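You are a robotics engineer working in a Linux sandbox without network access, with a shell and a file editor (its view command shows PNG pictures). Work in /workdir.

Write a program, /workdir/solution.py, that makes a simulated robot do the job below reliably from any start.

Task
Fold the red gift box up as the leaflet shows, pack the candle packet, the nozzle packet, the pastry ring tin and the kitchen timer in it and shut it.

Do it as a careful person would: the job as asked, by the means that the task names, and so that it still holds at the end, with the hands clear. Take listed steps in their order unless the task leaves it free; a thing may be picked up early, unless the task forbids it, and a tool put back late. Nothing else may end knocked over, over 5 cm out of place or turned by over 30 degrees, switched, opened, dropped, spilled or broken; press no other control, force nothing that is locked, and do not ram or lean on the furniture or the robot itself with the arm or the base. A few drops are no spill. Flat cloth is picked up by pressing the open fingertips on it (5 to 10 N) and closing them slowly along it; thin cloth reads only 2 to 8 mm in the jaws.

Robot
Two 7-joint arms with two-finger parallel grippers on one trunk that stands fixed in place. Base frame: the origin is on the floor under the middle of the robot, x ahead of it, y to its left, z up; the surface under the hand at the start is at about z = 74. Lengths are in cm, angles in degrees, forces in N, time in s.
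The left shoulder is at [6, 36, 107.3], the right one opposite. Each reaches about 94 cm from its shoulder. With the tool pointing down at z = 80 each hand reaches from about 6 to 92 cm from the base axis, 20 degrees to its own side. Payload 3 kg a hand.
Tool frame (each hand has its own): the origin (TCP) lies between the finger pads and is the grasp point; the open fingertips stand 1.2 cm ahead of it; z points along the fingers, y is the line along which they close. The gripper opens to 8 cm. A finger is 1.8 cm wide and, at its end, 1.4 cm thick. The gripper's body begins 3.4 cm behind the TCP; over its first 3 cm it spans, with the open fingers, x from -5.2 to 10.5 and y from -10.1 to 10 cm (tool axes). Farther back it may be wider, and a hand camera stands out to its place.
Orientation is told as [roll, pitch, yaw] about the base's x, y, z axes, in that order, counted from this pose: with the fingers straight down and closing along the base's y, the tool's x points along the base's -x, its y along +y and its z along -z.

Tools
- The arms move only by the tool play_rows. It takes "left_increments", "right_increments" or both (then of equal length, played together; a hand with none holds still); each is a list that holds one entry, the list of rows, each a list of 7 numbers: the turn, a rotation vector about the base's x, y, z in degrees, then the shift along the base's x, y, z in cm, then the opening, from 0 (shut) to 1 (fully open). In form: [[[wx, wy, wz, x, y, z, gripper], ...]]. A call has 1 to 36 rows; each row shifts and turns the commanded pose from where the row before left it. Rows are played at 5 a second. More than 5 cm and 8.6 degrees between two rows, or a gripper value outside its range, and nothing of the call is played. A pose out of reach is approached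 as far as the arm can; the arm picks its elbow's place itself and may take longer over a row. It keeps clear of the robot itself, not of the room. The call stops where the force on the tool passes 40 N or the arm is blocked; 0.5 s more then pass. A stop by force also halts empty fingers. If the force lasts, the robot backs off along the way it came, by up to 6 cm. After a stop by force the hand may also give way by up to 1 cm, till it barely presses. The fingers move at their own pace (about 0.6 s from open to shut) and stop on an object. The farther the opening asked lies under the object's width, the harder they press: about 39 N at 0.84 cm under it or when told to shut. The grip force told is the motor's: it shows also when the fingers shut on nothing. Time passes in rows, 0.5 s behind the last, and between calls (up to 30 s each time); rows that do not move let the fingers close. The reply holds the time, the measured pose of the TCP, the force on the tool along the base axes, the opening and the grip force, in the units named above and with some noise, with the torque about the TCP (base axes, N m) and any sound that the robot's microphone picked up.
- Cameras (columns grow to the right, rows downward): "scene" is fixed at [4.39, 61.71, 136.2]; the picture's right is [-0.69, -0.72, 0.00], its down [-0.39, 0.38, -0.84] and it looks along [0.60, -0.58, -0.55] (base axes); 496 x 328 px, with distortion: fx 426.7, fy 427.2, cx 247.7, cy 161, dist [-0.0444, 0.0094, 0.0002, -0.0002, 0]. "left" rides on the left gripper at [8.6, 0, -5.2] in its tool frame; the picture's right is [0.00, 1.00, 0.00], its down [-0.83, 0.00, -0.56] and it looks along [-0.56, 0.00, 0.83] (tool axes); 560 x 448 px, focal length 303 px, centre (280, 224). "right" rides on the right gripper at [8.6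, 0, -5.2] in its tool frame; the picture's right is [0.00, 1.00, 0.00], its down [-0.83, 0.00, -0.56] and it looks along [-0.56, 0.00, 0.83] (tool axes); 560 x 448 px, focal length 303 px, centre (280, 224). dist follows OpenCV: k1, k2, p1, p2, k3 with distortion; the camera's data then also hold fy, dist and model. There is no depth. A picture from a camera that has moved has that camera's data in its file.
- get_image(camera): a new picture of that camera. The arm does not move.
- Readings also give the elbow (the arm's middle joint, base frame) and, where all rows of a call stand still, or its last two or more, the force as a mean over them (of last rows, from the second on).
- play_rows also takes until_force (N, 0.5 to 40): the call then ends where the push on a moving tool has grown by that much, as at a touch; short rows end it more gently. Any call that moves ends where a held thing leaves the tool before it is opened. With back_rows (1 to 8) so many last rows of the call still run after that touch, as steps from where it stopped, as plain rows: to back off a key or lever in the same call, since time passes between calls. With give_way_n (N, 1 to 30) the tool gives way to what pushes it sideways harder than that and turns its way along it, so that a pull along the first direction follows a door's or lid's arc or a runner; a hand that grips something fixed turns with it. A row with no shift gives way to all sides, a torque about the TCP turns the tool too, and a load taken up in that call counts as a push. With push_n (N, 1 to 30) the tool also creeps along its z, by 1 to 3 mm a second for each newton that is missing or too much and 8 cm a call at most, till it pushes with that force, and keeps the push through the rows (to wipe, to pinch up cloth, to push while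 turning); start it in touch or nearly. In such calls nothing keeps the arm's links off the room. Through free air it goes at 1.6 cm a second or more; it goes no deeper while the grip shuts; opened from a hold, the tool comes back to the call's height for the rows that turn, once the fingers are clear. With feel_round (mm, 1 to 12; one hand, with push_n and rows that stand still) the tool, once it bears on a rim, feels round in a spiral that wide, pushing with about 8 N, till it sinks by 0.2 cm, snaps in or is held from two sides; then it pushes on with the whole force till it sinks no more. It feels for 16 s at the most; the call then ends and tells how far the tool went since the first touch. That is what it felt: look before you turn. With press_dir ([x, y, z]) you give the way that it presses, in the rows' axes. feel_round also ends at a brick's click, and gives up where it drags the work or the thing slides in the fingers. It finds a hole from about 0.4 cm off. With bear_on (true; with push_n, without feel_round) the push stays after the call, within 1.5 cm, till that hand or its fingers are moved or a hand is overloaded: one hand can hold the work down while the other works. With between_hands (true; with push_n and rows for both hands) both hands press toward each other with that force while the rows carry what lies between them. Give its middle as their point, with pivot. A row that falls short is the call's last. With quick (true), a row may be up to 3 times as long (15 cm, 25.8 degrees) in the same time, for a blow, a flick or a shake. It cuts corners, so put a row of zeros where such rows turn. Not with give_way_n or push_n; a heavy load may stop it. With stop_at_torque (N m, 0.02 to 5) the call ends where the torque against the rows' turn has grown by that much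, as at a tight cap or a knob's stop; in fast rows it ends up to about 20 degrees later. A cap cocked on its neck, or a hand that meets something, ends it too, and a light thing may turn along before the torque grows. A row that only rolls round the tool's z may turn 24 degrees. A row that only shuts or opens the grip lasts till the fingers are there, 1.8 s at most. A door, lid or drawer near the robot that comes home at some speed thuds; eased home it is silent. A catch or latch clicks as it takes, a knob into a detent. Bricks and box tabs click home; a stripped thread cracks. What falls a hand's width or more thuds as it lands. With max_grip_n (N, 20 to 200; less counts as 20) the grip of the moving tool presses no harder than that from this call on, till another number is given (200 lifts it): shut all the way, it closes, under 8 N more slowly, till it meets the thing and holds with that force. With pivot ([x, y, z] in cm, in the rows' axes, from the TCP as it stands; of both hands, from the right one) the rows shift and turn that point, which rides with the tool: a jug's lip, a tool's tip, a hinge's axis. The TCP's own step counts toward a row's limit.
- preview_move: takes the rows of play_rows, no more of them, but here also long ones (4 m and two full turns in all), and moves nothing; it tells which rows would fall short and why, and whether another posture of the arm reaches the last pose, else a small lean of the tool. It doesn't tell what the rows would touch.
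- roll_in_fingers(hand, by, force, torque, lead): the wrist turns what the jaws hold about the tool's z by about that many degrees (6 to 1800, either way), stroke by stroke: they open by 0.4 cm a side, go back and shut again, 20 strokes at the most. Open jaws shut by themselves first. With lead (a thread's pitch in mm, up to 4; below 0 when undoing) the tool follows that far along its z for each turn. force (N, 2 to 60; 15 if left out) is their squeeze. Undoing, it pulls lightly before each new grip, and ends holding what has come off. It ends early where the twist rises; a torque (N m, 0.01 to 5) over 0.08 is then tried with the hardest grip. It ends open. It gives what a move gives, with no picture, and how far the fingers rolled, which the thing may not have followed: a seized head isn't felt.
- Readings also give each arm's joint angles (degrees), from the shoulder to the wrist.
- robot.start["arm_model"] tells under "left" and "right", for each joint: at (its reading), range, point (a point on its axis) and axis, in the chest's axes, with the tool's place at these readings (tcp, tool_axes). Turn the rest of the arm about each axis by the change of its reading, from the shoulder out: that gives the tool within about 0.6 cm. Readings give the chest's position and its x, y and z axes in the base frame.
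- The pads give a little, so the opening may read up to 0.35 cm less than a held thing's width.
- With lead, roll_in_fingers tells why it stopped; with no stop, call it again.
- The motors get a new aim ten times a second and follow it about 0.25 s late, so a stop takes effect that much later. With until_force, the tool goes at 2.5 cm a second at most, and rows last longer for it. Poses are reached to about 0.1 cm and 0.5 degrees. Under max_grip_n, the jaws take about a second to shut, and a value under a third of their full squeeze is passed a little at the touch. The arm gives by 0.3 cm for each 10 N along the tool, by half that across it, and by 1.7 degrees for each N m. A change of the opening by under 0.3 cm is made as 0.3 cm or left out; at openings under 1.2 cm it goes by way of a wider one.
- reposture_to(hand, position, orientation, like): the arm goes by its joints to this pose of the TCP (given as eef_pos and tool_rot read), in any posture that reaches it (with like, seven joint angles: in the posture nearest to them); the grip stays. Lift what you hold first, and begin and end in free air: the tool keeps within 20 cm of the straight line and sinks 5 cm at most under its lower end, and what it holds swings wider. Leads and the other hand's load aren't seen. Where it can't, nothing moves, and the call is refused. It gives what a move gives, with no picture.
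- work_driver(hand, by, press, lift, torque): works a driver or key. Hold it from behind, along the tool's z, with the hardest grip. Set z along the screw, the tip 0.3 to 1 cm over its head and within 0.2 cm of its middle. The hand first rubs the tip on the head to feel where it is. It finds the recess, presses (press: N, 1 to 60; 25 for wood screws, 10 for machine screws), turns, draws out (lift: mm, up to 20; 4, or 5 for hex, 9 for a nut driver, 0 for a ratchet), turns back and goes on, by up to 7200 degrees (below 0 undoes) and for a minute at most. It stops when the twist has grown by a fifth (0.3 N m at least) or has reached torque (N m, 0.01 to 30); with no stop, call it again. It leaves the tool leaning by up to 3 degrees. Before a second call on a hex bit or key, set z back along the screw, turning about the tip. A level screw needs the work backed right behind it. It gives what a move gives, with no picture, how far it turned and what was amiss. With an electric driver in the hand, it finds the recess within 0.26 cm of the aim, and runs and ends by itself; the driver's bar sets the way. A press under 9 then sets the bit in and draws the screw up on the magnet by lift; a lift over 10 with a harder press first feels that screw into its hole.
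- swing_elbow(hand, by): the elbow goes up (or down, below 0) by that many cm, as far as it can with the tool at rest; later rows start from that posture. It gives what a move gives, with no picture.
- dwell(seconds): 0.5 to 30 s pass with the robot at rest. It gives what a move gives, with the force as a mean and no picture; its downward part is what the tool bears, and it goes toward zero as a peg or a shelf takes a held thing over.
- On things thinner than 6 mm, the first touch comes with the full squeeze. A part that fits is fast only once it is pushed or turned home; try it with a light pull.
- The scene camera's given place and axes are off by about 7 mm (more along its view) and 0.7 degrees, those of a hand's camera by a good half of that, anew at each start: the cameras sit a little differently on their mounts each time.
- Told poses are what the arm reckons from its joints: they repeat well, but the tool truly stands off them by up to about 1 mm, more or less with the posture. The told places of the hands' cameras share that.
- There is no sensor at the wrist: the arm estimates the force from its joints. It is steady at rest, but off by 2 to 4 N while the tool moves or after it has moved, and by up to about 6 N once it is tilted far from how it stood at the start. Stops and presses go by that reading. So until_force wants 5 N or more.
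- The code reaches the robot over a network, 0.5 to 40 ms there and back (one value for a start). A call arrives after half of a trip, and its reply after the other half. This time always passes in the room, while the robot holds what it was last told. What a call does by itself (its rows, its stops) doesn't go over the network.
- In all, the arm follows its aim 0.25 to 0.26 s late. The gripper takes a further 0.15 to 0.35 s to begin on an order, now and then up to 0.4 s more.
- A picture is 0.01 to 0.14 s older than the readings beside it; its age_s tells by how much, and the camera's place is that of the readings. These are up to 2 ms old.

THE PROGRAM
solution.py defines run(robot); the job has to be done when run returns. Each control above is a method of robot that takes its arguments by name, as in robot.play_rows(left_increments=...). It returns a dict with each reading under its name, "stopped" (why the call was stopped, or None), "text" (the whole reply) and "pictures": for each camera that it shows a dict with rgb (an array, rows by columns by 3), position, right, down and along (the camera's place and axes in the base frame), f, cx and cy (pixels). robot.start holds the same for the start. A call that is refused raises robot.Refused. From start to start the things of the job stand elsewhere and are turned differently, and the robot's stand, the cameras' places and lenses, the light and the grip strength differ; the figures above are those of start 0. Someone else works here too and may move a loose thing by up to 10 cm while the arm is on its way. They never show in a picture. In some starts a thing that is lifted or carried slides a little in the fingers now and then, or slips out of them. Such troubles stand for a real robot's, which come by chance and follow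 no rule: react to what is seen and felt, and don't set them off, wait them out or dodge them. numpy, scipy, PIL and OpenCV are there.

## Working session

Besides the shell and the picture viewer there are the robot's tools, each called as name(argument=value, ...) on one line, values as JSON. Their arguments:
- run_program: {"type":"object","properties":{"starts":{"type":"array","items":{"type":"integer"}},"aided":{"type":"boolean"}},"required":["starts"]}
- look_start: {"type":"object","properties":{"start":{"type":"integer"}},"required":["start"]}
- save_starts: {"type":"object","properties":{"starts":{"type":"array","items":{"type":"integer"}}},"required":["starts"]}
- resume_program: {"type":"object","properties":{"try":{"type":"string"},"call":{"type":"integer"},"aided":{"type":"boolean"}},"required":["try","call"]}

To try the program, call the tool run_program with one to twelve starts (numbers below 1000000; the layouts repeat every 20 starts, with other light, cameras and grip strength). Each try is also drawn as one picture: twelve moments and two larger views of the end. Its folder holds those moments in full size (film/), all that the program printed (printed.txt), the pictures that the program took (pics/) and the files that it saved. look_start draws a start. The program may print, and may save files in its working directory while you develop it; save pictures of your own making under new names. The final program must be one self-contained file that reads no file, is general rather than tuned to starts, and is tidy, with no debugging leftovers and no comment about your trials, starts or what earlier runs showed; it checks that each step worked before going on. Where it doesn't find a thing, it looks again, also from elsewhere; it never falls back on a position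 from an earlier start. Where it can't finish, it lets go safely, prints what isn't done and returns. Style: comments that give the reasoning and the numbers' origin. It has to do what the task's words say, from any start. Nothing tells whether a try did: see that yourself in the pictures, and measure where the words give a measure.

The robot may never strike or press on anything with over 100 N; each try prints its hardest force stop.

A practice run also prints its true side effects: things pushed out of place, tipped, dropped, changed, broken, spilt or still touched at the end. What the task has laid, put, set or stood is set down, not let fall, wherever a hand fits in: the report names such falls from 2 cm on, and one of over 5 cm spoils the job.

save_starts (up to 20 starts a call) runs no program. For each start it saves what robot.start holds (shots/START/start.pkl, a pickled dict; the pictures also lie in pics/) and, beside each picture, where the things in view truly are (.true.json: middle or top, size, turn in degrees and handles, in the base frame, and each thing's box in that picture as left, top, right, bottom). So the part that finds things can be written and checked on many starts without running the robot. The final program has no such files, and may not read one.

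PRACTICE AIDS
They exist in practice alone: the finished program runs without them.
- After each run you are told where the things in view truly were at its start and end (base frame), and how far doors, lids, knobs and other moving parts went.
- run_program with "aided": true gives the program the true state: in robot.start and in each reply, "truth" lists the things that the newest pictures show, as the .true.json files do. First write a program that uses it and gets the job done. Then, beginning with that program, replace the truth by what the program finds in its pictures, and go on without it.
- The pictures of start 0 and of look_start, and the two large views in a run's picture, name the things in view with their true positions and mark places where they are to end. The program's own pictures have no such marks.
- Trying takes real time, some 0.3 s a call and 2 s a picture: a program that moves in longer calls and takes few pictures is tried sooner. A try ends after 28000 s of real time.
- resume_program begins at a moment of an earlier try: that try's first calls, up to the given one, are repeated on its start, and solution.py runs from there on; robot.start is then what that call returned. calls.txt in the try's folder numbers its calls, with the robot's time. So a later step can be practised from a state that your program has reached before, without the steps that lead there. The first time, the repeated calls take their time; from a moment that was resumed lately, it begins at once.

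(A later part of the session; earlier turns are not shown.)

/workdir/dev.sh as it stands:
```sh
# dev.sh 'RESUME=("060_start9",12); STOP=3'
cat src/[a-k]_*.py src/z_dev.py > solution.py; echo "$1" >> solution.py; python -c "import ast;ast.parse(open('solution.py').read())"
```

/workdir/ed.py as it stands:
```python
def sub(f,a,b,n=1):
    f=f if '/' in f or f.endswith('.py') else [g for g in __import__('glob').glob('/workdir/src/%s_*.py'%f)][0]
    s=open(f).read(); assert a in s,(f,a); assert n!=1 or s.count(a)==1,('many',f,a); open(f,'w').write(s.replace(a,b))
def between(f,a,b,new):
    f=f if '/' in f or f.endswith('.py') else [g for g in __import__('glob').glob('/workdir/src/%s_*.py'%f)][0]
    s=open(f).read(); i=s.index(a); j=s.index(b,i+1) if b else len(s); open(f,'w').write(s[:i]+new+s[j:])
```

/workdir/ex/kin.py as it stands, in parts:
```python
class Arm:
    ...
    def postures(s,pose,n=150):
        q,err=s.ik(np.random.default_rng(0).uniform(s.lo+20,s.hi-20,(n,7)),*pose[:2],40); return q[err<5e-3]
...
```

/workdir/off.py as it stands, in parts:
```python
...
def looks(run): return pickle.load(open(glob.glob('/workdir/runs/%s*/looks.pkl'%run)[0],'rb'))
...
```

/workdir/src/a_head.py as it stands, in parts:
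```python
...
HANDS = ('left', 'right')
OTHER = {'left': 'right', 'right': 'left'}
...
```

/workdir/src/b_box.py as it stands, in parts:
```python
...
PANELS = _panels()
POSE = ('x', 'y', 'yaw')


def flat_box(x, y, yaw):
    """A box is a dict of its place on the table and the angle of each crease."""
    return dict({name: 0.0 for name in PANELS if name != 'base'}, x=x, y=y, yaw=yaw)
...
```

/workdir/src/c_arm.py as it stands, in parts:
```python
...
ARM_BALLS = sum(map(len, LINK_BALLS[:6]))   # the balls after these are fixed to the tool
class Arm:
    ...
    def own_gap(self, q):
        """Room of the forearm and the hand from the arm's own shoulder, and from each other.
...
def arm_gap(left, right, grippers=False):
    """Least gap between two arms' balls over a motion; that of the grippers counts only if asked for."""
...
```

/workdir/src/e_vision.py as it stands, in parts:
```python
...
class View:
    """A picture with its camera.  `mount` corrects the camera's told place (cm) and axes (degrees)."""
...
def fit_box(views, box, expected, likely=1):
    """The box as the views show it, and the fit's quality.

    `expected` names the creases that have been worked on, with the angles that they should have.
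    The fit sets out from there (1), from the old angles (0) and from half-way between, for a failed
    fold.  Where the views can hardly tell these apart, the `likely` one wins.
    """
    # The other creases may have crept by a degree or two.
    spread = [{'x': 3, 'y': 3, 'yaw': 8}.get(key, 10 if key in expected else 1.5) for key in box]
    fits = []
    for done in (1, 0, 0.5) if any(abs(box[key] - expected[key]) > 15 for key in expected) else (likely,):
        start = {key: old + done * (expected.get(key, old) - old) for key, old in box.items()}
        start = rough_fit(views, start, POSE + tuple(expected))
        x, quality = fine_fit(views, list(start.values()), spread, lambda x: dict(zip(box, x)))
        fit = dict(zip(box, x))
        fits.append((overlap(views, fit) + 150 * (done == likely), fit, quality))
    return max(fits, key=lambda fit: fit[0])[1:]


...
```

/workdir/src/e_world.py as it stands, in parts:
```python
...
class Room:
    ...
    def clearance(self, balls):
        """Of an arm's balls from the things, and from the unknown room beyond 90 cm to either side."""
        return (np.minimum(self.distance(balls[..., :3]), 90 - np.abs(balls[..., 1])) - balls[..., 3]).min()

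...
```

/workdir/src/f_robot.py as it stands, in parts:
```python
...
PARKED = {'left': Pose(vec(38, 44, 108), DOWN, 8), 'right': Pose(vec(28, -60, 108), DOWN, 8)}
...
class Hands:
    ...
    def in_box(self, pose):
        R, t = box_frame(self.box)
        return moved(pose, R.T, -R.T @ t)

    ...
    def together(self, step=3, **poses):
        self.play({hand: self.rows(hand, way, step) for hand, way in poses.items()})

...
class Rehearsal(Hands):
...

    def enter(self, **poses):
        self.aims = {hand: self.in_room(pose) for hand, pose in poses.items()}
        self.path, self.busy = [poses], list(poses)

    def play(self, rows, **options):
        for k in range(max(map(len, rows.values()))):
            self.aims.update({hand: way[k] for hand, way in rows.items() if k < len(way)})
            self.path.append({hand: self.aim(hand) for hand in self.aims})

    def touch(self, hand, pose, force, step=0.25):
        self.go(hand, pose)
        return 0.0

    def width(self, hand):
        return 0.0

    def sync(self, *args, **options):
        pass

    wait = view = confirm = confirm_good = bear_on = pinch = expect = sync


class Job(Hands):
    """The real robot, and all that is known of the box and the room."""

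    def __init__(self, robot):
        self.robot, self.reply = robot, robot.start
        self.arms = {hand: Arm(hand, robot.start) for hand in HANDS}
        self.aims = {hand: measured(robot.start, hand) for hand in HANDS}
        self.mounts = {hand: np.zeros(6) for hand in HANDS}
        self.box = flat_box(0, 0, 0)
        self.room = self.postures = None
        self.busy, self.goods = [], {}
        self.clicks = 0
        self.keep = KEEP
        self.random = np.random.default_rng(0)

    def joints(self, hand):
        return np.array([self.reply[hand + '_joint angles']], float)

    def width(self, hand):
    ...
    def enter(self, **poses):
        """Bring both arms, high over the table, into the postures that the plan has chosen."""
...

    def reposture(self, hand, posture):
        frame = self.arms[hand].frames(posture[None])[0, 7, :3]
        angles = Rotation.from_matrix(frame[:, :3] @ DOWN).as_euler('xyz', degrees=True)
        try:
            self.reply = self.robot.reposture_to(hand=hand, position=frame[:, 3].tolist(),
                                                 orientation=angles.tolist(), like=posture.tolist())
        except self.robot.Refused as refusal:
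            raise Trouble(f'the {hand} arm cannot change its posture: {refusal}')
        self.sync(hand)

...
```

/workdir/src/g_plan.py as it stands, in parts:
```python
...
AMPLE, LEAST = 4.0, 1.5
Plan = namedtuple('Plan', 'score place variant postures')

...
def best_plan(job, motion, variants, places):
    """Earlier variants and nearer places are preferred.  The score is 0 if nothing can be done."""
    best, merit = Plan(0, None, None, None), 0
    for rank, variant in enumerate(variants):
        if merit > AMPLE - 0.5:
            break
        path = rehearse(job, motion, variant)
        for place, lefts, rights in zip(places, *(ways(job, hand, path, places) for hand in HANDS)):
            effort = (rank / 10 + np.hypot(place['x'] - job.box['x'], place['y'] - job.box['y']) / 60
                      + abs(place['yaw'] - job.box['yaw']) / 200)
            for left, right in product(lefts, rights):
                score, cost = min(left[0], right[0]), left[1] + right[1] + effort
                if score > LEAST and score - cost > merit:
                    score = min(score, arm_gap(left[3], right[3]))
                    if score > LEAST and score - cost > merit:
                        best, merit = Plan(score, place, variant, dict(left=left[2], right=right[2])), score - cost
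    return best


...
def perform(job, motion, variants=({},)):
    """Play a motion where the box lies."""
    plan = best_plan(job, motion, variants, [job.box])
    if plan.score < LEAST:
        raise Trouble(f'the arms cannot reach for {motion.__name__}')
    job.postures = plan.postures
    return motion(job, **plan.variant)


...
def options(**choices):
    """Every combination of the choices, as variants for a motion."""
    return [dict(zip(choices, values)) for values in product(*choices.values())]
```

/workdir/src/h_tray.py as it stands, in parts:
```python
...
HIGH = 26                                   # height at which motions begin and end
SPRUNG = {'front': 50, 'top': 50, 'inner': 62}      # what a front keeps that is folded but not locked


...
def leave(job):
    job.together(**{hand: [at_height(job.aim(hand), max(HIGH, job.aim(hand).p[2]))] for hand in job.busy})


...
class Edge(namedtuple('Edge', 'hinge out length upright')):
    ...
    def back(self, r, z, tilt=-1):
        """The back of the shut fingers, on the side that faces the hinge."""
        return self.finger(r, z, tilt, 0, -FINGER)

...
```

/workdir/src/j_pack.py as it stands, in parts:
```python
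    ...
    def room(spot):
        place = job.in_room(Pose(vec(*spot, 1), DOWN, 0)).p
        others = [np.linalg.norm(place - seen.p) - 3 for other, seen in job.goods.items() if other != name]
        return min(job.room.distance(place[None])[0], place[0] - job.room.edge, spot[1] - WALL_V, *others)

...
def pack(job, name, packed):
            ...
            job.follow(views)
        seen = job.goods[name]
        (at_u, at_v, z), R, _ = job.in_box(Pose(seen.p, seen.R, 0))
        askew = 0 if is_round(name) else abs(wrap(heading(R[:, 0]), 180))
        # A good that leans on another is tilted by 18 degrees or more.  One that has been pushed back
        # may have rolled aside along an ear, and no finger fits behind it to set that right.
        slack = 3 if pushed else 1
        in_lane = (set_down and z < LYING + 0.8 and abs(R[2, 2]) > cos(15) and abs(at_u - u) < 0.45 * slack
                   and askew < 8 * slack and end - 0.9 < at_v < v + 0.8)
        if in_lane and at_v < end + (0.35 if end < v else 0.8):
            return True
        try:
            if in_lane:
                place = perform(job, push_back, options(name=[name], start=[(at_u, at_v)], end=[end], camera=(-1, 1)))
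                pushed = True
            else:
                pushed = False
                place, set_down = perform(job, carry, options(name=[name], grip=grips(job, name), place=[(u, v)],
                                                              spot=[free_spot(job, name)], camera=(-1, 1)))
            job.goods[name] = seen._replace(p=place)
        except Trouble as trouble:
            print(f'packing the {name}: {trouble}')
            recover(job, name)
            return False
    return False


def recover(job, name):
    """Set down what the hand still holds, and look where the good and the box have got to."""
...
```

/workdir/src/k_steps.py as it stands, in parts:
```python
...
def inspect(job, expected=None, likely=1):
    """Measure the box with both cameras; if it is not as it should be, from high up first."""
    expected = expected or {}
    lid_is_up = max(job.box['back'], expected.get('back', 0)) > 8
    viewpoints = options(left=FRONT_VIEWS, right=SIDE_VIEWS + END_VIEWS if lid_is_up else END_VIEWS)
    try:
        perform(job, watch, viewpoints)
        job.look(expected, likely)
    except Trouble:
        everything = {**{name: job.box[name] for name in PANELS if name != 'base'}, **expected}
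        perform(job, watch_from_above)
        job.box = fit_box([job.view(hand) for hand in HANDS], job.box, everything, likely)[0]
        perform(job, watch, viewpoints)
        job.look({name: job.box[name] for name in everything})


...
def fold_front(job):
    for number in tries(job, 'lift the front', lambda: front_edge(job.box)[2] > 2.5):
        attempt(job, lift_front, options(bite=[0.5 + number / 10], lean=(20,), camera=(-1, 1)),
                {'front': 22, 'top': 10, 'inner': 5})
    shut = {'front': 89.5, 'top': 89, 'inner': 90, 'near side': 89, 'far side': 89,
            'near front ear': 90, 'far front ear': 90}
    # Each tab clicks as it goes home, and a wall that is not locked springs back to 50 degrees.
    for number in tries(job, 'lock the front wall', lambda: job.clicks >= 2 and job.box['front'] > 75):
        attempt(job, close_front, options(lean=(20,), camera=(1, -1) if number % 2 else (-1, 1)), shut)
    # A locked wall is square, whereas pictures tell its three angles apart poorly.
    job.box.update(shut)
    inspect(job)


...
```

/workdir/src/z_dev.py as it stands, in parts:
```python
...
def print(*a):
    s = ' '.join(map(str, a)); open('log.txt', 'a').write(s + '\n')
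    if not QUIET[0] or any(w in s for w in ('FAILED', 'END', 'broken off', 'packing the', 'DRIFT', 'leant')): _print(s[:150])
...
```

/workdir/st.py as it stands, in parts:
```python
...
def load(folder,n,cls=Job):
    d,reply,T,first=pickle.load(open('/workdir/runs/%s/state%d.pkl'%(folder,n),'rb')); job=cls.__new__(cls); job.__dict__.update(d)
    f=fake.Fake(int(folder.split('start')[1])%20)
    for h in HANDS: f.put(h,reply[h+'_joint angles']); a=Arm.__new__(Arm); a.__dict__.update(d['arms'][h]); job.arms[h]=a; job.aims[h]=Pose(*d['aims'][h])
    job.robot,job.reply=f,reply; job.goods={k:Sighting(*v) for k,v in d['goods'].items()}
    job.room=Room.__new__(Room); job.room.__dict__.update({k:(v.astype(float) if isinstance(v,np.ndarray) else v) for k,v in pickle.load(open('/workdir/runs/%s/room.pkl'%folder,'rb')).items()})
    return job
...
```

```bash
cd /workdir && awk '/fold and lock/{f=1} /pack the goods/{f=0} f' runs/079_start51/log.txt | grep -v '^    #' | cut -c1-170; echo; for d in runs/078_* runs/079_*; do grep -h " pack q" $d/log.txt; done | sed -E 's/.*err \[([^]]*)\].*/\1/' | python -c "
import sys,numpy as np
E=np.array([list(map(float,l.split())) for l in sys.stdin]); print(len(E),np.percentile(np.hypot(E[:,0],E[:,1]),(50,80,90,95,100)).round(2),np.percentile(abs(E[:,2]),(50,90,100)))"
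```

```text
== #212 fold and lock the front wall
#212 t379 lift_front  score 4.0 [ 46.7 -34.3  29.6] bite=0.5 lean=20 camera=-1 
  #247 inspect q0.99 err [ 0.04 -0.16 -0.4 ] fr=22.3/20.0 to=8.7/17.0 in=3.5/1.4
#247 t443 close_front  score 4.0 [ 46.7 -34.4  29.6] lean=20 camera=1 
   #270 heard: click, click
  #282 inspect q0.98 err [-0.11  0.03 -0.16] fr=90.9/89.4 to=88.5/92.7 in=90.0/86.4 NS=89.3/89.5 FS=89.4/89.6 NFE=89.7/89.6 FFE=89.7/89.6
  #285 inspect q0.98 err [-0.12 -0.01 -0.14] to=89.0/92.7 in=90.0/86.4
== #285 fold up the back wall
#285 t506 roll_tray  score 4.0 [ 46.8 -34.5  29.9] lean=20 camera=-1 hand=right 
  #310 inspect q0.94 err [ 0.02 -0.06 -0.43] ba=35.3/35.9 li=0.2/-1.1
== #310 fold the wings and the flap
#310 t560 twist_tab PLACE score 4.0 [ 47. -26.  15.] name=near wing lean=64 camera=1 holder_camera=-1 
#310 t560 slide_box  score 4.0 [ 47.  -34.6  29.6] lean=20 camera=1 hand=left 
  #328 inspect q0.91 err [-0.03 -0.06 -0.01] 
#328 t593 twist_tab  score 4.0 [ 47.  -26.1  15. ] name=near wing lean=64 camera=1 holder_camera=-1 
  #356 inspect q0.91 err [ 0.02 -0.05 -0.53] ba=36.1/35.7 li=-1.1/-0.3 NW=51.6/52.0
#356 t645 twist_tab PLACE score 4.0 [ 44. -26.   0.] name=far wing lean=64 camera=-1 holder_camera=-1 
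#356 t645 slide_box  score 4.0 [ 46.9 -26.2  14.5] lean=0 camera=1 hand=left 
  #376 inspect q0.87 err [-0.07 -0.01 -0.15] 
#376 t684 twist_tab  score 4.0 [ 43.9 -26.   -0.1] name=far wing lean=64 camera=-1 holder_camera=-1 
  #406 inspect q0.91 err [-0.06 -0.03 -0.34] fr=92.9/89.4 ba=34.6/35.2 li=0.7/-2.4 FW=49.9/51.8
#406 t739 twist_tab  score 3.3 [ 43.8 -26.1  -0.3] name=flap lean=0 camera=-1 holder_camera=1 
  #415 begin q0.78 err [ 0.12  0.45 -0.  ] fr=92.7/89.4
   #435 posture off by 11 [ -21.    4.   18.  122.   -2.   61. -182.] [-10.1, 4.0, 6.8, 121.5, -0.9, 60.8, -182.8]
  #438 inspect q0.92 err [-0.1  -0.01 -0.29] fr=93.0/89.4 ba=33.1/35.5 li=3.2/-0.3 fl=46.0/52.1
#438 t796 stand_wings  score 4.0 [ 43.8 -26.2  -0.3] peaks={'far': 156, 'near': 156} tilt=20 
  #470 inspect q0.90 err [-0.14 -0.   -0.  ] fr=93.1/89.4 ba=12.7/14.4 li=2.5/-0.6 fl=45.5/52.1 NW=92.4/92.4 FW=94.2/93.8
#470 t868 roll_tray  score 4.0 [ 43.9 -26.3  -0. ] lean=20 camera=-1 hand=right 
  #499 inspect q0.90 err [-0.18 -0.01  0.05] fr=93.5/89.4 ba=34.5/36.5 li=2.3/-1.0 fl=45.3/52.1

103 [0.13 0.19 0.22 0.31 1.43] [0.25 0.46 1.76]
```

```bash
cd /workdir && cat > /tmp/e4.py <<'EOF'
from ed import *
V='/workdir/src/e_vision.py'
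sub('b',"POSE = ('x', 'y', 'yaw')\n","""POSE = ('x', 'y', 'yaw')
# The front wall's tabs hold all these creases square.  Without them the front springs back.
LOCKED = dict.fromkeys(('front', 'top', 'inner', 'near side', 'far side', 'near front ear', 'far front ear'), 89.5)
SPRUNG = {**LOCKED, 'front': 50, 'top': 50, 'inner': 62}
""")
sub(V,'''    # The other creases may have crept by a degree or two.
    spread = [{'x': 3, 'y': 3, 'yaw': 8}.get(key, 10 if key in expected else 1.5) for key in box]
''','''    # The other creases may have crept by a degree or two, unless they are locked.
    locked = LOCKED if box['inner'] > 80 else ()
    spread = [{'x': 3, 'y': 3, 'yaw': 8}.get(key, 10 if key in expected else 0.1 if key in locked else 1.5)
              for key in box]
''')
sub('h',"SPRUNG = {'front': 50, 'top': 50, 'inner': 62}      # what a front keeps that is folded but not locked\n","")
sub('k','''    shut = {'front': 89.5, 'top': 89, 'inner': 90, 'near side': 89, 'far side': 89,
            'near front ear': 90, 'far front ear': 90}
''','')
sub('k',"if number % 2 else (-1, 1)), shut)","if number % 2 else (-1, 1)), LOCKED)")
sub('k',"job.box.update(shut)","job.box.update(LOCKED)")
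sub('k',"        everything = {**{name: job.box[name] for name in PANELS if name != 'base'}, **expected}\n",
"""        loose = job.box.keys() - {*POSE, *(LOCKED if job.box['inner'] > 80 and job.clicks >= 2 else ())}
        everything = {**{name: job.box[name] for name in sorted(loose)}, **expected}
""")
EOF
PYTHONPATH=. python /tmp/e4.py; cat > v_lock.py <<'EOF'
exec(open('/workdir/st.py').read())
from multiprocessing import Pool
def views(e): return [View(dict(a[0],rgb=cv2.imdecode(a[0]['rgb'],1)),a[1],a[2]) for a in e['views']]
def one(f):
    out=[]
    for e in pickle.load(open(f,'rb')):
        T=e['truth']
        if T and e['box']['inner']>80 and 'front' not in e['expected'] and len(e['views'])==2:
            b,q=fit_box(views(e),{**e['box'],**LOCKED},e['expected'])
            er=lambda b:(np.hypot(b['x']-T['x'],b['y']-T['y']),abs(b['yaw']-T['yaw']))
            out.append((f[5:16],e['n'],*er(e['fit']),e['q'],*er(b),q))
    return out
if __name__=='__main__':
    np.set_printoptions(precision=2)
    R=sum(Pool(2).map(one,sorted(glob.glob('runs/079_*/looks.pkl'))),[]); A=np.array([r[2:] for r in R])
    print(len(R)); print(np.percentile(A,(0,10,50,90,98,100),axis=0))
    for r in R:
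        if max(r[2],r[5])>.3 or r[7]<.75: print(r[:2],np.array(r[2:]))
EOF
timeout 550 python v_lock.py
```

```text
235
[[0.   0.   0.51 0.01 0.   0.34]
 [0.05 0.02 0.75 0.05 0.03 0.72]
 [0.12 0.2  0.92 0.12 0.21 0.91]
 [0.22 0.46 0.96 0.21 0.46 0.96]
 [0.32 0.59 0.98 0.25 0.58 0.98]
 [0.66 1.21 1.   0.27 0.84 1.  ]]
('079_start29', 348) [0.24 0.13 0.69 0.15 0.01 0.52]
('079_start29', 399) [0.4  0.06 0.64 0.23 0.12 0.59]
('079_start29', 429) [0.3  0.21 0.68 0.22 0.23 0.62]
('079_start29', 632) [0.11 0.3  0.71 0.11 0.49 0.72]
('079_start29', 646) [0.06 0.24 0.75 0.12 0.27 0.74]
('079_start29', 702) [0.08 0.32 0.74 0.06 0.35 0.74]
('079_start29', 723) [0.23 0.19 0.66 0.22 0.25 0.65]
('079_start38', 565) [0.35 0.25 0.87 0.21 0.33 0.81]
('079_start38', 718) [0.24 0.15 0.62 0.23 0.17 0.61]
('079_start39', 300) [0.06 0.4  0.6  0.03 0.41 0.63]
('079_start39', 664) [0.21 0.01 0.73 0.19 0.14 0.64]
('079_start40', 347) [0.18 0.33 0.7  0.04 0.34 0.69]
('079_start40', 427) [0.24 0.19 0.76 0.08 0.11 0.74]
('079_start40', 715) [0.21 0.28 0.71 0.21 0.31 0.73]
('079_start42', 317) [0.1  0.42 0.75 0.1  0.37 0.69]
('079_start42', 377) [0.06 0.32 0.77 0.06 0.25 0.72]
('079_start42', 666) [0.23 0.01 0.65 0.23 0.27 0.65]
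('079_start51', 336) [0.3  0.11 0.55 0.25 0.65 0.34]
('079_start51', 385) [0.08 0.19 0.76 0.08 0.24 0.71]
('079_start51', 415) [0.46 0.   0.78 0.23 0.02 0.69]
('079_start51', 530) [0.66 0.16 0.9  0.23 0.27 0.91]
('079_start51', 546) [0.48 0.22 0.84 0.27 0.42 0.85]
('079_start53', 323) [0.29 0.61 0.61 0.22 0.46 0.42]
('079_start53', 372) [0.13 0.27 0.76 0.02 0.4  0.63]
('079_start53', 402) [0.25 0.4  0.77 0.19 0.57 0.65]
('079_start53', 683) [0.18 0.21 0.74 0.17 0.01 0.72]
('079_start54', 425) [0.1  0.13 0.74 0.09 0.04 0.75]
('079_start54', 741) [0.28 0.39 0.65 0.27 0.4  0.66]
('079_start56', 681) [0.28 0.32 0.7  0.25 0.6  0.74]
('079_start57', 400) [0.1  0.25 0.51 0.12 0.31 0.59]
('079_start57', 449) [0.07 0.22 0.63 0.08 0.21 0.67]
('079_start57', 480) [0.19 1.21 0.63 0.19 0.84 0.55]
('079_start57', 744) [0.31 0.22 0.92 0.11 0.17 0.88]
('079_start57', 857) [0.21 0.04 0.6  0.21 0.   0.57]
```

```bash
cd /workdir && cat > /tmp/e5.py <<'EOF'
from ed import *
between('f','    def enter(self, **poses):\n        """Bring both arms','    def reposture(self','''    def enter(self, **poses):
        """Bring both arms, high over the table, into the postures that the plan has chosen."""
        self.busy = list(poses)
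        for hand, corners in self.routes:
            # In legs of 50 degrees at most, the robot keeps to the way that was checked.
            for a, b in zip(corners, corners[1:]):
                for posture in np.linspace(a, b, 1 + int(np.ceil((np.abs(b - a).max() - 3) / 50)))[1:]:
                    self.reposture(hand, posture)
        self.together(**{hand: [poses.get(hand, self.in_box(PARKED[hand]))] for hand in HANDS})

    def routes_to(self, postures):
        """Ways for one arm after the other, as (hand, corners); None if there are no free ones."""
        orders = [[(first, *self.route(first, postures[first], self.joints(OTHER[first])[0])),
                   (OTHER[first], *self.route(OTHER[first], postures[OTHER[first]], postures[first]))]
                  for first in HANDS]
        order = max(orders, key=lambda routes: min(gap for _, _, gap in routes))
        return [(hand, corners) for hand, corners, _ in order] if all(gap > 0 for _, _, gap in order) else None

    def route(self, hand, goal, other_posture):
        """A way by the joints: straight if that is free, else round a corner.

        Returns its corners and its least gap to things, the other arm, the trunk and the box below.
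        """
        arm, start = self.arms[hand], self.joints(hand)[0]
        other = self.arms[OTHER[hand]].balls(other_posture[None])

        def gap(postures):
            balls = arm.balls(postures)
            hand_balls = balls[:, ARM_BALLS:]
            lowest = (hand_balls[..., 2] - hand_balls[..., 3]).min(1)
            return min(self.room.clearance(balls), arm_gap(balls, other, grippers=True) - 1,
                       arm.own_gap(postures).min() + 1, hand_balls[..., 0].min() - 15,
                       lowest.min() - lowest[[0, -1]].min() + 6)

        # An arm that stands close to something has to be able to leave.
        credit = np.clip(0.1 - gap(start[None]), 0, 1)
        best = (None, -np.inf)
        for spread in np.linspace(0, 50, 150):
            corner = np.clip((start + goal) / 2 + spread * self.random.normal(size=7), arm.low + 8, arm.high - 8)
            least = credit + gap(np.vstack([np.linspace(start, corner, 8), np.linspace(corner, goal, 8)]))
            if least > best[1]:
                best = ([start, corner, goal] if spread else [start, goal], least)
            if best[1] > 3 - spread / 25:
                break
        return best

''')
sub('f',"self.room = self.postures = None","self.room = self.routes = None")
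sub('g',"'score place variant postures'","'score place variant routes'")
sub('g','''                if score > LEAST and score - cost > merit:
                    score = min(score, arm_gap(left[3], right[3]))
                    if score > LEAST and score - cost > merit:
                        best, merit = Plan(score, place, variant, dict(left=left[2], right=right[2])), score - cost
''','''                if score > max(LEAST, merit + cost):
                    score = min(score, arm_gap(left[3], right[3]))
                if score > max(LEAST, merit + cost):
                    routes = job.routes_to(dict(left=left[2], right=right[2])) if place is job.box else []
                    if routes is not None:
                        best, merit = Plan(score, place, variant, routes), score - cost
''')
sub('g',"job.postures = plan.postures","job.routes = plan.routes")
sub('j',"end - 0.9 < at_v < v + 0.8)","end - 0.6 * slack < at_v < v + 0.8)")
sub('j','''            recover(job, name)
            return False
    return False
''','''            recover(job, name)
            if not in_lane:
                break
    return False
''')
EOF
grep -n "def between" -A8 ed.py; PYTHONPATH=. python /tmp/e5.py; sed -n '/^def pack(/,/^def recover/p' src/j_pack.py; sed -i "/if 'free way' in t/d" dry.py; (timeout 500 python dry.py 9 11 5 > /tmp/dryA.txt 2>&1 & timeout 500 python dry.py 17 13 7 > /tmp/dryB.txt 2>&1; wait); grep -E "layout|FAILED|cpu|Error|broken" /tmp/dryA.txt /tmp/dryB.txt | cut -c1-150
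```

```text
4:def between(f,a,b,new):
5-    f=f if '/' in f or f.endswith('.py') else [g for g in __import__('glob').glob('/workdir/src/%s_*.py'%f)][0]
6-    s=open(f).read(); i=s.index(a); j=s.index(b,i+1) if b else len(s); open(f,'w').write(s[:i]+new+s[j:])
def pack(job, name, packed):
    """Bring a good to its berth and see that it lies there; returns False after a mishap."""
    u, v, end = berth(name, packed)
    set_down = pushed = False
    for _ in range(6):
        views = locate(job, name)
        if set_down:
            job.follow(views)
        seen = job.goods[name]
        (at_u, at_v, z), R, _ = job.in_box(Pose(seen.p, seen.R, 0))
        askew = 0 if is_round(name) else abs(wrap(heading(R[:, 0]), 180))
        # A good that leans on another is tilted by 18 degrees or more.  One that has been pushed back
        # may have rolled aside along an ear, and no finger fits behind it to set that right.
        slack = 3 if pushed else 1
        in_lane = (set_down and z < LYING + 0.8 and abs(R[2, 2]) > cos(15) and abs(at_u - u) < 0.45 * slack
                   and askew < 8 * slack and end - 0.6 * slack < at_v < v + 0.8)
        if in_lane and at_v < end + (0.35 if end < v else 0.8):
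            return True
        try:
            if in_lane:
                place = perform(job, push_back, options(name=[name], start=[(at_u, at_v)], end=[end], camera=(-1, 1)))
                pushed = True
            else:
                pushed = False
                place, set_down = perform(job, carry, options(name=[name], grip=grips(job, name), place=[(u, v)],
                                                              spot=[free_spot(job, name)], camera=(-1, 1)))
            job.goods[name] = seen._replace(p=place)
        except Trouble as trouble:
            print(f'packing the {name}: {trouble}')
            recover(job, name)
            if not in_lane:
                break
    return False


def recover(job, name):
/tmp/dryA.txt:== layout 9 [ 51.3 -20.3  -4.9] edge 40.0
/tmp/dryA.txt:cpu 49 [0, 0, 0, 0, 0, 0, 0, 0, 0, 0, 0, 1, 2, 2, 1, 2, 2, 1, 1, 1]
/tmp/dryA.txt:== layout 11 [ 55.  -35.5  10.5] edge 35.0
/tmp/dryA.txt:cpu 56 [0, 0, 0, 0, 0, 0, 0, 0, 0, 0, 0, 0, 0, 2, 2, 2, 1, 2, 1, 1, 1, 0, 0]
/tmp/dryA.txt:== layout 5 [ 52.9 -16.   15.1] edge 40.0
/tmp/dryA.txt:cpu 44 [0, 0, 0, 0, 0, 0, 0, 0, 0, 0, 0, 0, 0, 2, 1, 2, 1, 2, 2, 2]
/tmp/dryB.txt:== layout 17 [ 52.1 -30.1 -14.4] edge 40.0
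/tmp/dryB.txt:cpu 53 [0, 0, 0, 0, 0, 0, 0, 0, 0, 0, 0, 0, 0, 2, 2, 2, 1, 2, 2, 1, 1, 2, 1]
/tmp/dryB.txt:== layout 13 [ 58.  -27.4  31.3] edge 45.0
/tmp/dryB.txt:cpu 57 [0, 0, 0, 0, 0, 0, 0, 0, 0, 0, 0, 0, 0, 2, 2, 0, 0, 0, 0, 0, 0, 0, 0]
/tmp/dryB.txt:== layout 7 [ 51.1 -19.2 -29. ] edge 35.0
/tmp/dryB.txt:cpu 40 [0, 0, 0, 0, 0, 0, 0, 0, 0, 0, 0, 0, 1, 2, 0, 1, 0, 0, 0, 0, 0]
```

```bash
cd /workdir && cat > /tmp/e6.py <<'EOF'
from ed import *
sub('j','''        try:
            if in_lane:
                place = perform(job, push_back, options(name=[name], start=[(at_u, at_v)], end=[end], camera=(-1, 1)))
                pushed = True
            else:
                pushed = False
''','''        pushed = in_lane
        try:
            if in_lane:
                place = perform(job, push_back, options(name=[name], start=[(at_u, at_v)], end=[end], camera=(-1, 1)))
            else:
''')
EOF
PYTHONPATH=. python /tmp/e6.py; for f in runs/07[4-9]_*/log.txt; do grep -n "packing the.*held thing" $f | cut -d: -f1 | while read n; do echo "${f:5:11} row $(sed -n ${n}p $f | sed -E 's/.*row ([0-9]+).*/\1/') from $(head -$n $f | grep locate | tail -1 | sed -E 's/.*locate (\w+).* at/\1/') to $(tail -n +$n $f | grep -m1 locate | sed -E 's/.*locate (\w+).*tilt/\1 tilt/')"; done; done
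```

```text
078_start27 row 18 from nozzle [ 6.97 48.9   1.4 ] to nozzle tilt 0/0 at [ 2.24 16.63  1.4 ]
079_start40 row 8 from pastry [ 6.94 43.16  1.4 ] to pastry tilt 0/0 at [ 5.86 36.64  1.4 ]
079_start42 row 5 from pastry [ 7.05 28.33  1.4 ] to nozzle tilt 0/0 at [20.27 25.68  1.4 ]
079_start54 row 10 from kitche [-6.83 27.66  1.4 ] to pastry tilt 0/0 at [ 7.64 33.25  1.4 ]
079_start57 row 5 from pastry [ 1.58 21.84  1.4 ] to nozzle tilt 0/0 at [15.08 22.23  1.4 ]
```

```bash
cd /workdir && ls && wc -l src/* && cat build.sh full.sh
```

```text
build.sh
dev.sh
diag.py
dry.py
ed.py
ex
fake.py
full.sh
lay.py
mk.sh
mont.py
off.py
off1.py
off2.py
off3.py
pics
runs
scan.py
shots
solution.py
src
st.py
start0
t.py
t_sides.py
tools.py
v
v_ears.py
v_front.py
v_goods.py
v_lock.py
v_tin.py
w.py
w2.py
w3.py
    56 src/a_head.py
    77 src/b_box.py
   141 src/c_arm.py
   229 src/e_vision.py
   166 src/e_world.py
   271 src/f_robot.py
   115 src/g_plan.py
   315 src/h_tray.py
   186 src/i_lid.py
   262 src/j_pack.py
   193 src/k_steps.py
   143 src/z_dev.py
  2154 total
# build.sh [extra files]: concatenates the parts into solution.py
cat src/[a-k]_*.py "$@" > solution.py
sh dev.sh 'COUNT=4
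close_front=traced(close_front,("front","top","inner"),36)
lift_side=traced(lift_side,("near side","far side"),36)
stand_side=traced(stand_side,("near side","far side"),36)
shut_lid=traced(shut_lid,("back","lid","flap","near wing","far wing"),36)'
```

```bash
cd /workdir && cat src/a_head.py src/b_box.py src/c_arm.py
```

```text
"""Fold the red gift box as its leaflet shows, pack the four goods and shut it.

Lengths are in cm, angles in degrees, forces in N.  Most motions are written in the box's own
frame: the origin is on the table under the middle of the base panel, v points to the front
wall, u runs across the box and z is up.  The lid lies toward -v.
"""
import re
from collections import namedtuple
from contextlib import suppress
from itertools import product

import cv2
import numpy as np
from scipy.ndimage import binary_erosion, binary_opening, distance_transform_edt, gaussian_filter1d, map_coordinates
from scipy.optimize import least_squares
from scipy.spatial.transform import Rotation

TABLE = 74.0                                # height of the table top, from the task
HANDS = ('left', 'right')
OTHER = {'left': 'right', 'right': 'left'}
SIGN = {'left': 1, 'right': -1}             # the side of the box (in v) that a hand works from
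U, V, UP = np.eye(3)
DOWN = np.diag([-1.0, 1.0, -1.0])           # the tool's axes at roll = pitch = yaw = 0


class Trouble(Exception):
    """A step cannot be finished."""


def vec(*values):
    return np.array(values, float)


def unit(v):
    return v / np.linalg.norm(v)


def cos(degrees):
    return np.cos(np.radians(degrees))


def sin(degrees):
    return np.sin(np.radians(degrees))


def turn(axis, degrees):
    """Rotation matrix about a unit axis."""
    return cv2.Rodrigues(np.radians(degrees) * np.asarray(axis, float))[0]


def heading(v):
    return np.degrees(np.arctan2(v[1], v[0]))


def wrap(degrees, period=360):
    return (degrees + period / 2) % period - period / 2


# ---------------------------------------------------------------------------------------------
# The box: rigid card panels on hinges.  Sizes were measured on pictures of the flat blank.
# ---------------------------------------------------------------------------------------------
CARD = 0.3                                  # thickness; hinges lie in the middle of the card
SIDE_U, WALL_V, WALL = 7.65, 8.15, 4.92     # hinges of the sides and walls; their height
EAR_V = 7.82                                # hinges of the ears
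TOP_V, INNER_V, FRONT_END = 13.07, 13.74, 18.4
LID, WING_U, WING, FLAP = 15.28, 7.18, 4.05, 3.84
LID_V = -WALL_V - WALL
FLAP_V = LID_V - LID
DOUBLE_V = 7.81                             # middle of the finished double front wall


def _panels():
    """name -> (parent, point on the hinge, direction away from it, outline), all as they lie flat."""
    def both(half):
        return half + [(-u, v) for u, v in reversed(half)]

    panels = {
        'base': (None, None, None, both([(SIDE_U, -WALL_V), (SIDE_U, WALL_V)])),
        'front': ('base', WALL_V * V, V, both([(7.73, WALL_V), (7.73, TOP_V)])),
        'top': ('front', TOP_V * V, V, both([(7.33, TOP_V), (7.33, INNER_V)])),
        'inner': ('top', INNER_V * V, V, both([(7.33, INNER_V), (7.0, FRONT_END), (5.9, FRONT_END),
                                               (5.7, 18.69), (2.76, 18.69), (2.56, FRONT_END)])),
        'back': ('base', -WALL_V * V, -V, both([(SIDE_U, -WALL_V), (SIDE_U, LID_V)])),
        'lid': ('back', LID_V * V, -V, both([(WING_U, LID_V), (WING_U, FLAP_V)])),
        'flap': ('lid', FLAP_V * V, -V, both([(6.65, FLAP_V), (5.5, FLAP_V - FLAP)]))}
    for name, s in (('near', -1), ('far', 1)):
        def mirrored(points):
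            return [(s * u, v) for u, v in points]

        edge, wing = SIDE_U + WALL, WING_U + WING
        panels[name + ' side'] = ('base', s * SIDE_U * U, s * U, mirrored(
            [(SIDE_U, -EAR_V), (edge, -EAR_V), (edge, EAR_V), (SIDE_U, EAR_V)]))
        for end, f, reach in (('front', 1, 13.78), ('back', -1, 13.44)):
            panels[f'{name} {end} ear'] = (name + ' side', f * EAR_V * V, f * V, mirrored(
                [(7.95, f * EAR_V), (12.32, f * EAR_V), (12.32, f * (reach - 1.95)),
                 (11.3, f * reach), (7.95, f * reach)]))
        panels[name + ' wing'] = ('lid', s * WING_U * U, s * U, mirrored(
            [(WING_U, -13.6), (8.2, -13.9), (9.2, -14.8), (10.2, -16.15), (wing, -18.1),
             (wing, -26.05), (WING_U, -27.58)]))
    outlines = {name: np.array([(u, v, 0.0) for u, v in p[3]]) for name, p in panels.items()}
    # A folded crease is red out to its corner, so both panels reach a little over their hinge.
    for name, (parent, hinge, out, _) in list(panels.items())[1:]:
        for outline, way in ((outlines[parent], out), (outlines[name], -out)):
            outline[np.abs((outline - hinge) @ out) < 0.01] += 0.4 * CARD * way
    return {name: (*p[:3], outlines[name]) for name, p in panels.items()}


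PANELS = _panels()
POSE = ('x', 'y', 'yaw')
# The front wall's tabs hold all these creases square.  Without them the front springs back.
LOCKED = dict.fromkeys(('front', 'top', 'inner', 'near side', 'far side', 'near front ear', 'far front ear'), 89.5)
SPRUNG = {**LOCKED, 'front': 50, 'top': 50, 'inner': 62}


def flat_box(x, y, yaw):
    """A box is a dict of its place on the table and the angle of each crease."""
    return dict({name: 0.0 for name in PANELS if name != 'base'}, x=x, y=y, yaw=yaw)


def box_frame(box):
    return turn(UP, box['yaw']), vec(box['x'], box['y'], TABLE)


def panel_frames(box):
    """name -> (rotation, shift) that takes a panel from its flat outline to the robot's base frame."""
    R, t = box_frame(box)
    frames = {'base': (R, t + UP * CARD / 2)}
    for name, (parent, hinge, out, _) in PANELS.items():
        if parent:
            R, t = frames[parent]
            fold = turn((out[1], -out[0], 0), box[name])
            frames[name] = (R @ fold, t + R @ (hinge - fold @ hinge))
    return frames


# ---------------------------------------------------------------------------------------------
# Poses of the tool, and a model of the arms to check a motion on before it is played
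# ---------------------------------------------------------------------------------------------
Pose = namedtuple('Pose', 'p R opening')    # the TCP, the tool's axes as columns, the jaws in cm
TIP = 1.2                                   # the fingertips' end stands this far ahead of the TCP
CAMERA = vec(8.6, 0, -5.2)                  # the hand camera's place, in the tool's frame
FINGER = 1.4                                # thickness of a finger at its end


def axes(z, camera):
    """Tool axes with the fingers along z and the camera (the tool's x) toward a side."""
    x = unit(camera - (camera @ z) * z)
    return np.c_[x, np.cross(z, x), z]


def leaning(toward, degrees, camera):
    """Fingers down, with the hand's body leaning toward a side."""
    return axes(-UP * cos(degrees) - toward * sin(degrees), camera)


def tool(point, R, opening, aside=0 * U):
    """The pose that puts the fingers' end on a point: its middle, or `aside` along the jaws."""
    offset = np.sign(aside @ R[:, 1]) * np.linalg.norm(aside)
    return Pose(np.asarray(point, float) - R @ (0, offset, TIP), R, opening)


def shifted(pose, by):
    return pose._replace(p=pose.p + by)


def at_height(pose, z):
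    return pose._replace(p=vec(*pose.p[:2], z))


def moved(pose, R, t):
    return Pose(R @ pose.p + t, R @ pose.R, pose.opening)


# Denavit-Hartenberg rows (a, d, alpha) with the distances between the axes in
# robot.start['arm_model']; the angle of a row is SENSE * reading + ZERO.
LINKS = ((0, 0, 0), (0, 0, -90), (0, 31.6, 90), (8.25, 0, 90), (-8.25, 38.4, -90), (0, 0, 90), (8.8, 0, 90))
SENSE, ZERO = vec(1, 1, 1, -1, 1, -1, 1), vec(0, 0, 0, 0, 0, 180, 45)
# Balls (x, y, z, radius) that cover each link and the gripper, sized from pictures of the robot.
LINK_BALLS = (
    ((0, 0, 0, 6), (0, -7, 0, 6), (0, 0, -12, 6), (0, 0, -18, 6)),
    ((0, 0, 7, 6), (0, -6, 0, 6), (0, -12, 0, 6), (0, -17, 0, 6)),
    ((0, 0, -12, 6), (0, 0, -6, 6), (8.25, 0, 0, 5.7), (8.25, 5.5, 0, 5.7), (4, 3, -2, 5.7)),
    ((0, 0, 0, 5.7), (0, 0, 5.5, 5.7), (-8.25, 6, 0, 5.7), (-8.25, 10, 0, 5.7), (-4, 3, 3, 5.7)),
    ((0, 0, -22, 5.7), (0, 3, -19, 5.3), (0, 6, -15, 4.3), (0, 8, -10, 3.8), (0, 8.5, -5, 4.2),
     (0, 8, 0, 5.2), (0, 5, 0, 5.2)),
    ((0, 0, 0, 5), (0, 0, 2, 5), (8.8, 0, 0, 4.7), (8.8, 4, 0, 4.6), (8.8, -3, 0, 4.6), (4.4, 1.5, 0, 5)),
    ((0, 0, 7.5, 4.6), (4.3, 4.3, 8, 3.2)))
GRIPPER_BALLS = ([(0, y, z, 2.5) for y in np.linspace(-7.6, 7.6, 6) for z in (-5.8, -8.5)]
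                 + [(9, 0, -6.5, 2.0), (5, 0, -8, 2), (-3.8, 0, -5.4, 2), (-3.8, 0, -7.3, 2), (0, 0, 0, 1.4)])
ARM_BALLS = sum(map(len, LINK_BALLS[:6]))   # the balls after these are fixed to the tool


class Arm:
    """Kinematics for many postures at once; `q` holds a row of seven readings for each."""

    def __init__(self, hand, start):
        self.low, self.high = np.array(start['arm_model'][hand]['range'], float).T
        # The arm is stretched out at an elbow reading of 27; the wrist's axes line up at 0.
        self.usable = np.maximum(self.low, (-180, -180, -180, 33, -180, 0, -360))
        self.shoulder = vec(6, 36 * SIGN[hand], 107.3)
        self.root = np.diag(vec(1, -SIGN[hand], 1, 1))      # the left arm mirrors the right one
        self.root[:3, 3] = self.shoulder
        self.fixed = [np.block([[turn(U, alpha), vec(a, -d * sin(alpha), d * cos(alpha))[:, None]],
                                [vec(0, 0, 0, 1)]]) for a, d, alpha in LINKS]
        self.to_tool = np.eye(4)
        p, R, _ = measured(start, hand)
        flange = self.frames(np.array([start[hand + '_joint angles']]))[0, 6]
        self.to_tool = np.linalg.inv(flange) @ np.block([[R, p[:, None]], [vec(0, 0, 0, 1)]])

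    def frames(self, q):
        """The frames of the seven links and of the tool."""
        angles = SENSE * q + ZERO
        c, s = cos(angles)[..., None], sin(angles)[..., None]
        frames, T = np.empty((len(q), 8, 4, 4)), np.tile(self.root, (len(q), 1, 1))
        for i, fixed in enumerate(self.fixed):
            T = (T.reshape(-1, 4) @ fixed).reshape(-1, 4, 4)
            x, y = T[..., 0].copy(), T[..., 1].copy()
            T[..., 0], T[..., 1] = c[:, i] * x + s[:, i] * y, c[:, i] * y - s[:, i] * x
            frames[:, i] = T
        frames[:, 7] = T @ self.to_tool
        return frames

    def solve(self, q, p, R, rounds):
        """Least joint motion toward the poses, as the robot's own; returns q and the miss in cm."""
        for _ in range(rounds):
            frames = self.frames(q)[:, :, :3]
            spin = frames[:, :7, :, 2] * (SENSE * self.root[1, 1])[:, None]
            tcp, now = frames[:, 7, :, 3], frames[:, 7, :, :3]
            J = np.concatenate([np.cross(spin, tcp[:, None] - frames[:, :7, :, 3]) / 30, spin], 2)
            error = np.c_[(p - tcp) / 30, np.cross(now, R, axis=1).sum(2) / 2]
            error *= np.minimum(1, 0.4 / (np.linalg.norm(error, axis=1, keepdims=True) + 1e-9))
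            step = J @ np.linalg.solve(J.transpose(0, 2, 1) @ J + 1e-3 * np.eye(6), error[..., None])
            q = np.clip(q + np.degrees(step[..., 0]), self.low, self.high)
        reached = self.frames(q)[:, 7, :3]
        return q, (np.linalg.norm(reached[..., 3] - p, axis=1)
                   + 15 * np.linalg.norm(reached[..., :3] - R, axis=(1, 2)))

    def margin(self, q):
        return np.minimum(q - self.usable, self.high - q).min(-1)

    def balls(self, q):
        frames = self.frames(q)[:, :, :3]
        groups = [np.array(group, float) for group in (*LINK_BALLS, GRIPPER_BALLS)]
        centres = [np.c_[g[:, :3], np.ones(len(g))] @ frames[:, i].transpose(0, 2, 1) for i, g in enumerate(groups)]
        radii = np.vstack(groups)[:, 3:]
        return np.concatenate([np.concatenate(centres, 1), np.tile(radii, (len(q), 1, 1))], 2)

    def own_gap(self, q):
        """Room of the forearm and the hand from the arm's own shoulder, and from each other.

        It is counted from where the robot begins to swing the elbow away, which must not happen
        unplanned beside the other arm.
        """
        def gap(a, b):
            distances = np.linalg.norm(a[:, :, None, :3] - b[:, None, :, :3], axis=3)
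            return (distances - a[:, :, None, 3] - b[:, None, :, 3]).min((1, 2))

        balls = self.balls(q)
        return np.minimum(gap(balls[:, :8], balls[:, 20:]) - 2, gap(balls[:, 20:25], balls[:, ARM_BALLS + 2:]) - 0.7)


def measured(reply, hand):
    R = Rotation.from_euler('xyz', reply[hand + '_tool_rot'], degrees=True).as_matrix() @ DOWN
    return Pose(vec(*reply[hand + '_eef_pos']), R, reply[hand + '_grip_width'])


def arm_gap(left, right, grippers=False):
    """Least gap between two arms' balls over a motion; that of the grippers counts only if asked for."""
    a, b = left[..., :3], right[..., :3]
    squares = (a ** 2).sum(-1)[..., None] + (b ** 2).sum(-1)[:, None] - 2 * a @ b.transpose(0, 2, 1)
    gaps = np.sqrt(np.maximum(squares, 0)).min(0) - left[0, :, 3:] - right[0, :, 3]
    if not grippers:
        gaps[ARM_BALLS:, ARM_BALLS:] = np.inf
    return gaps.min()
```

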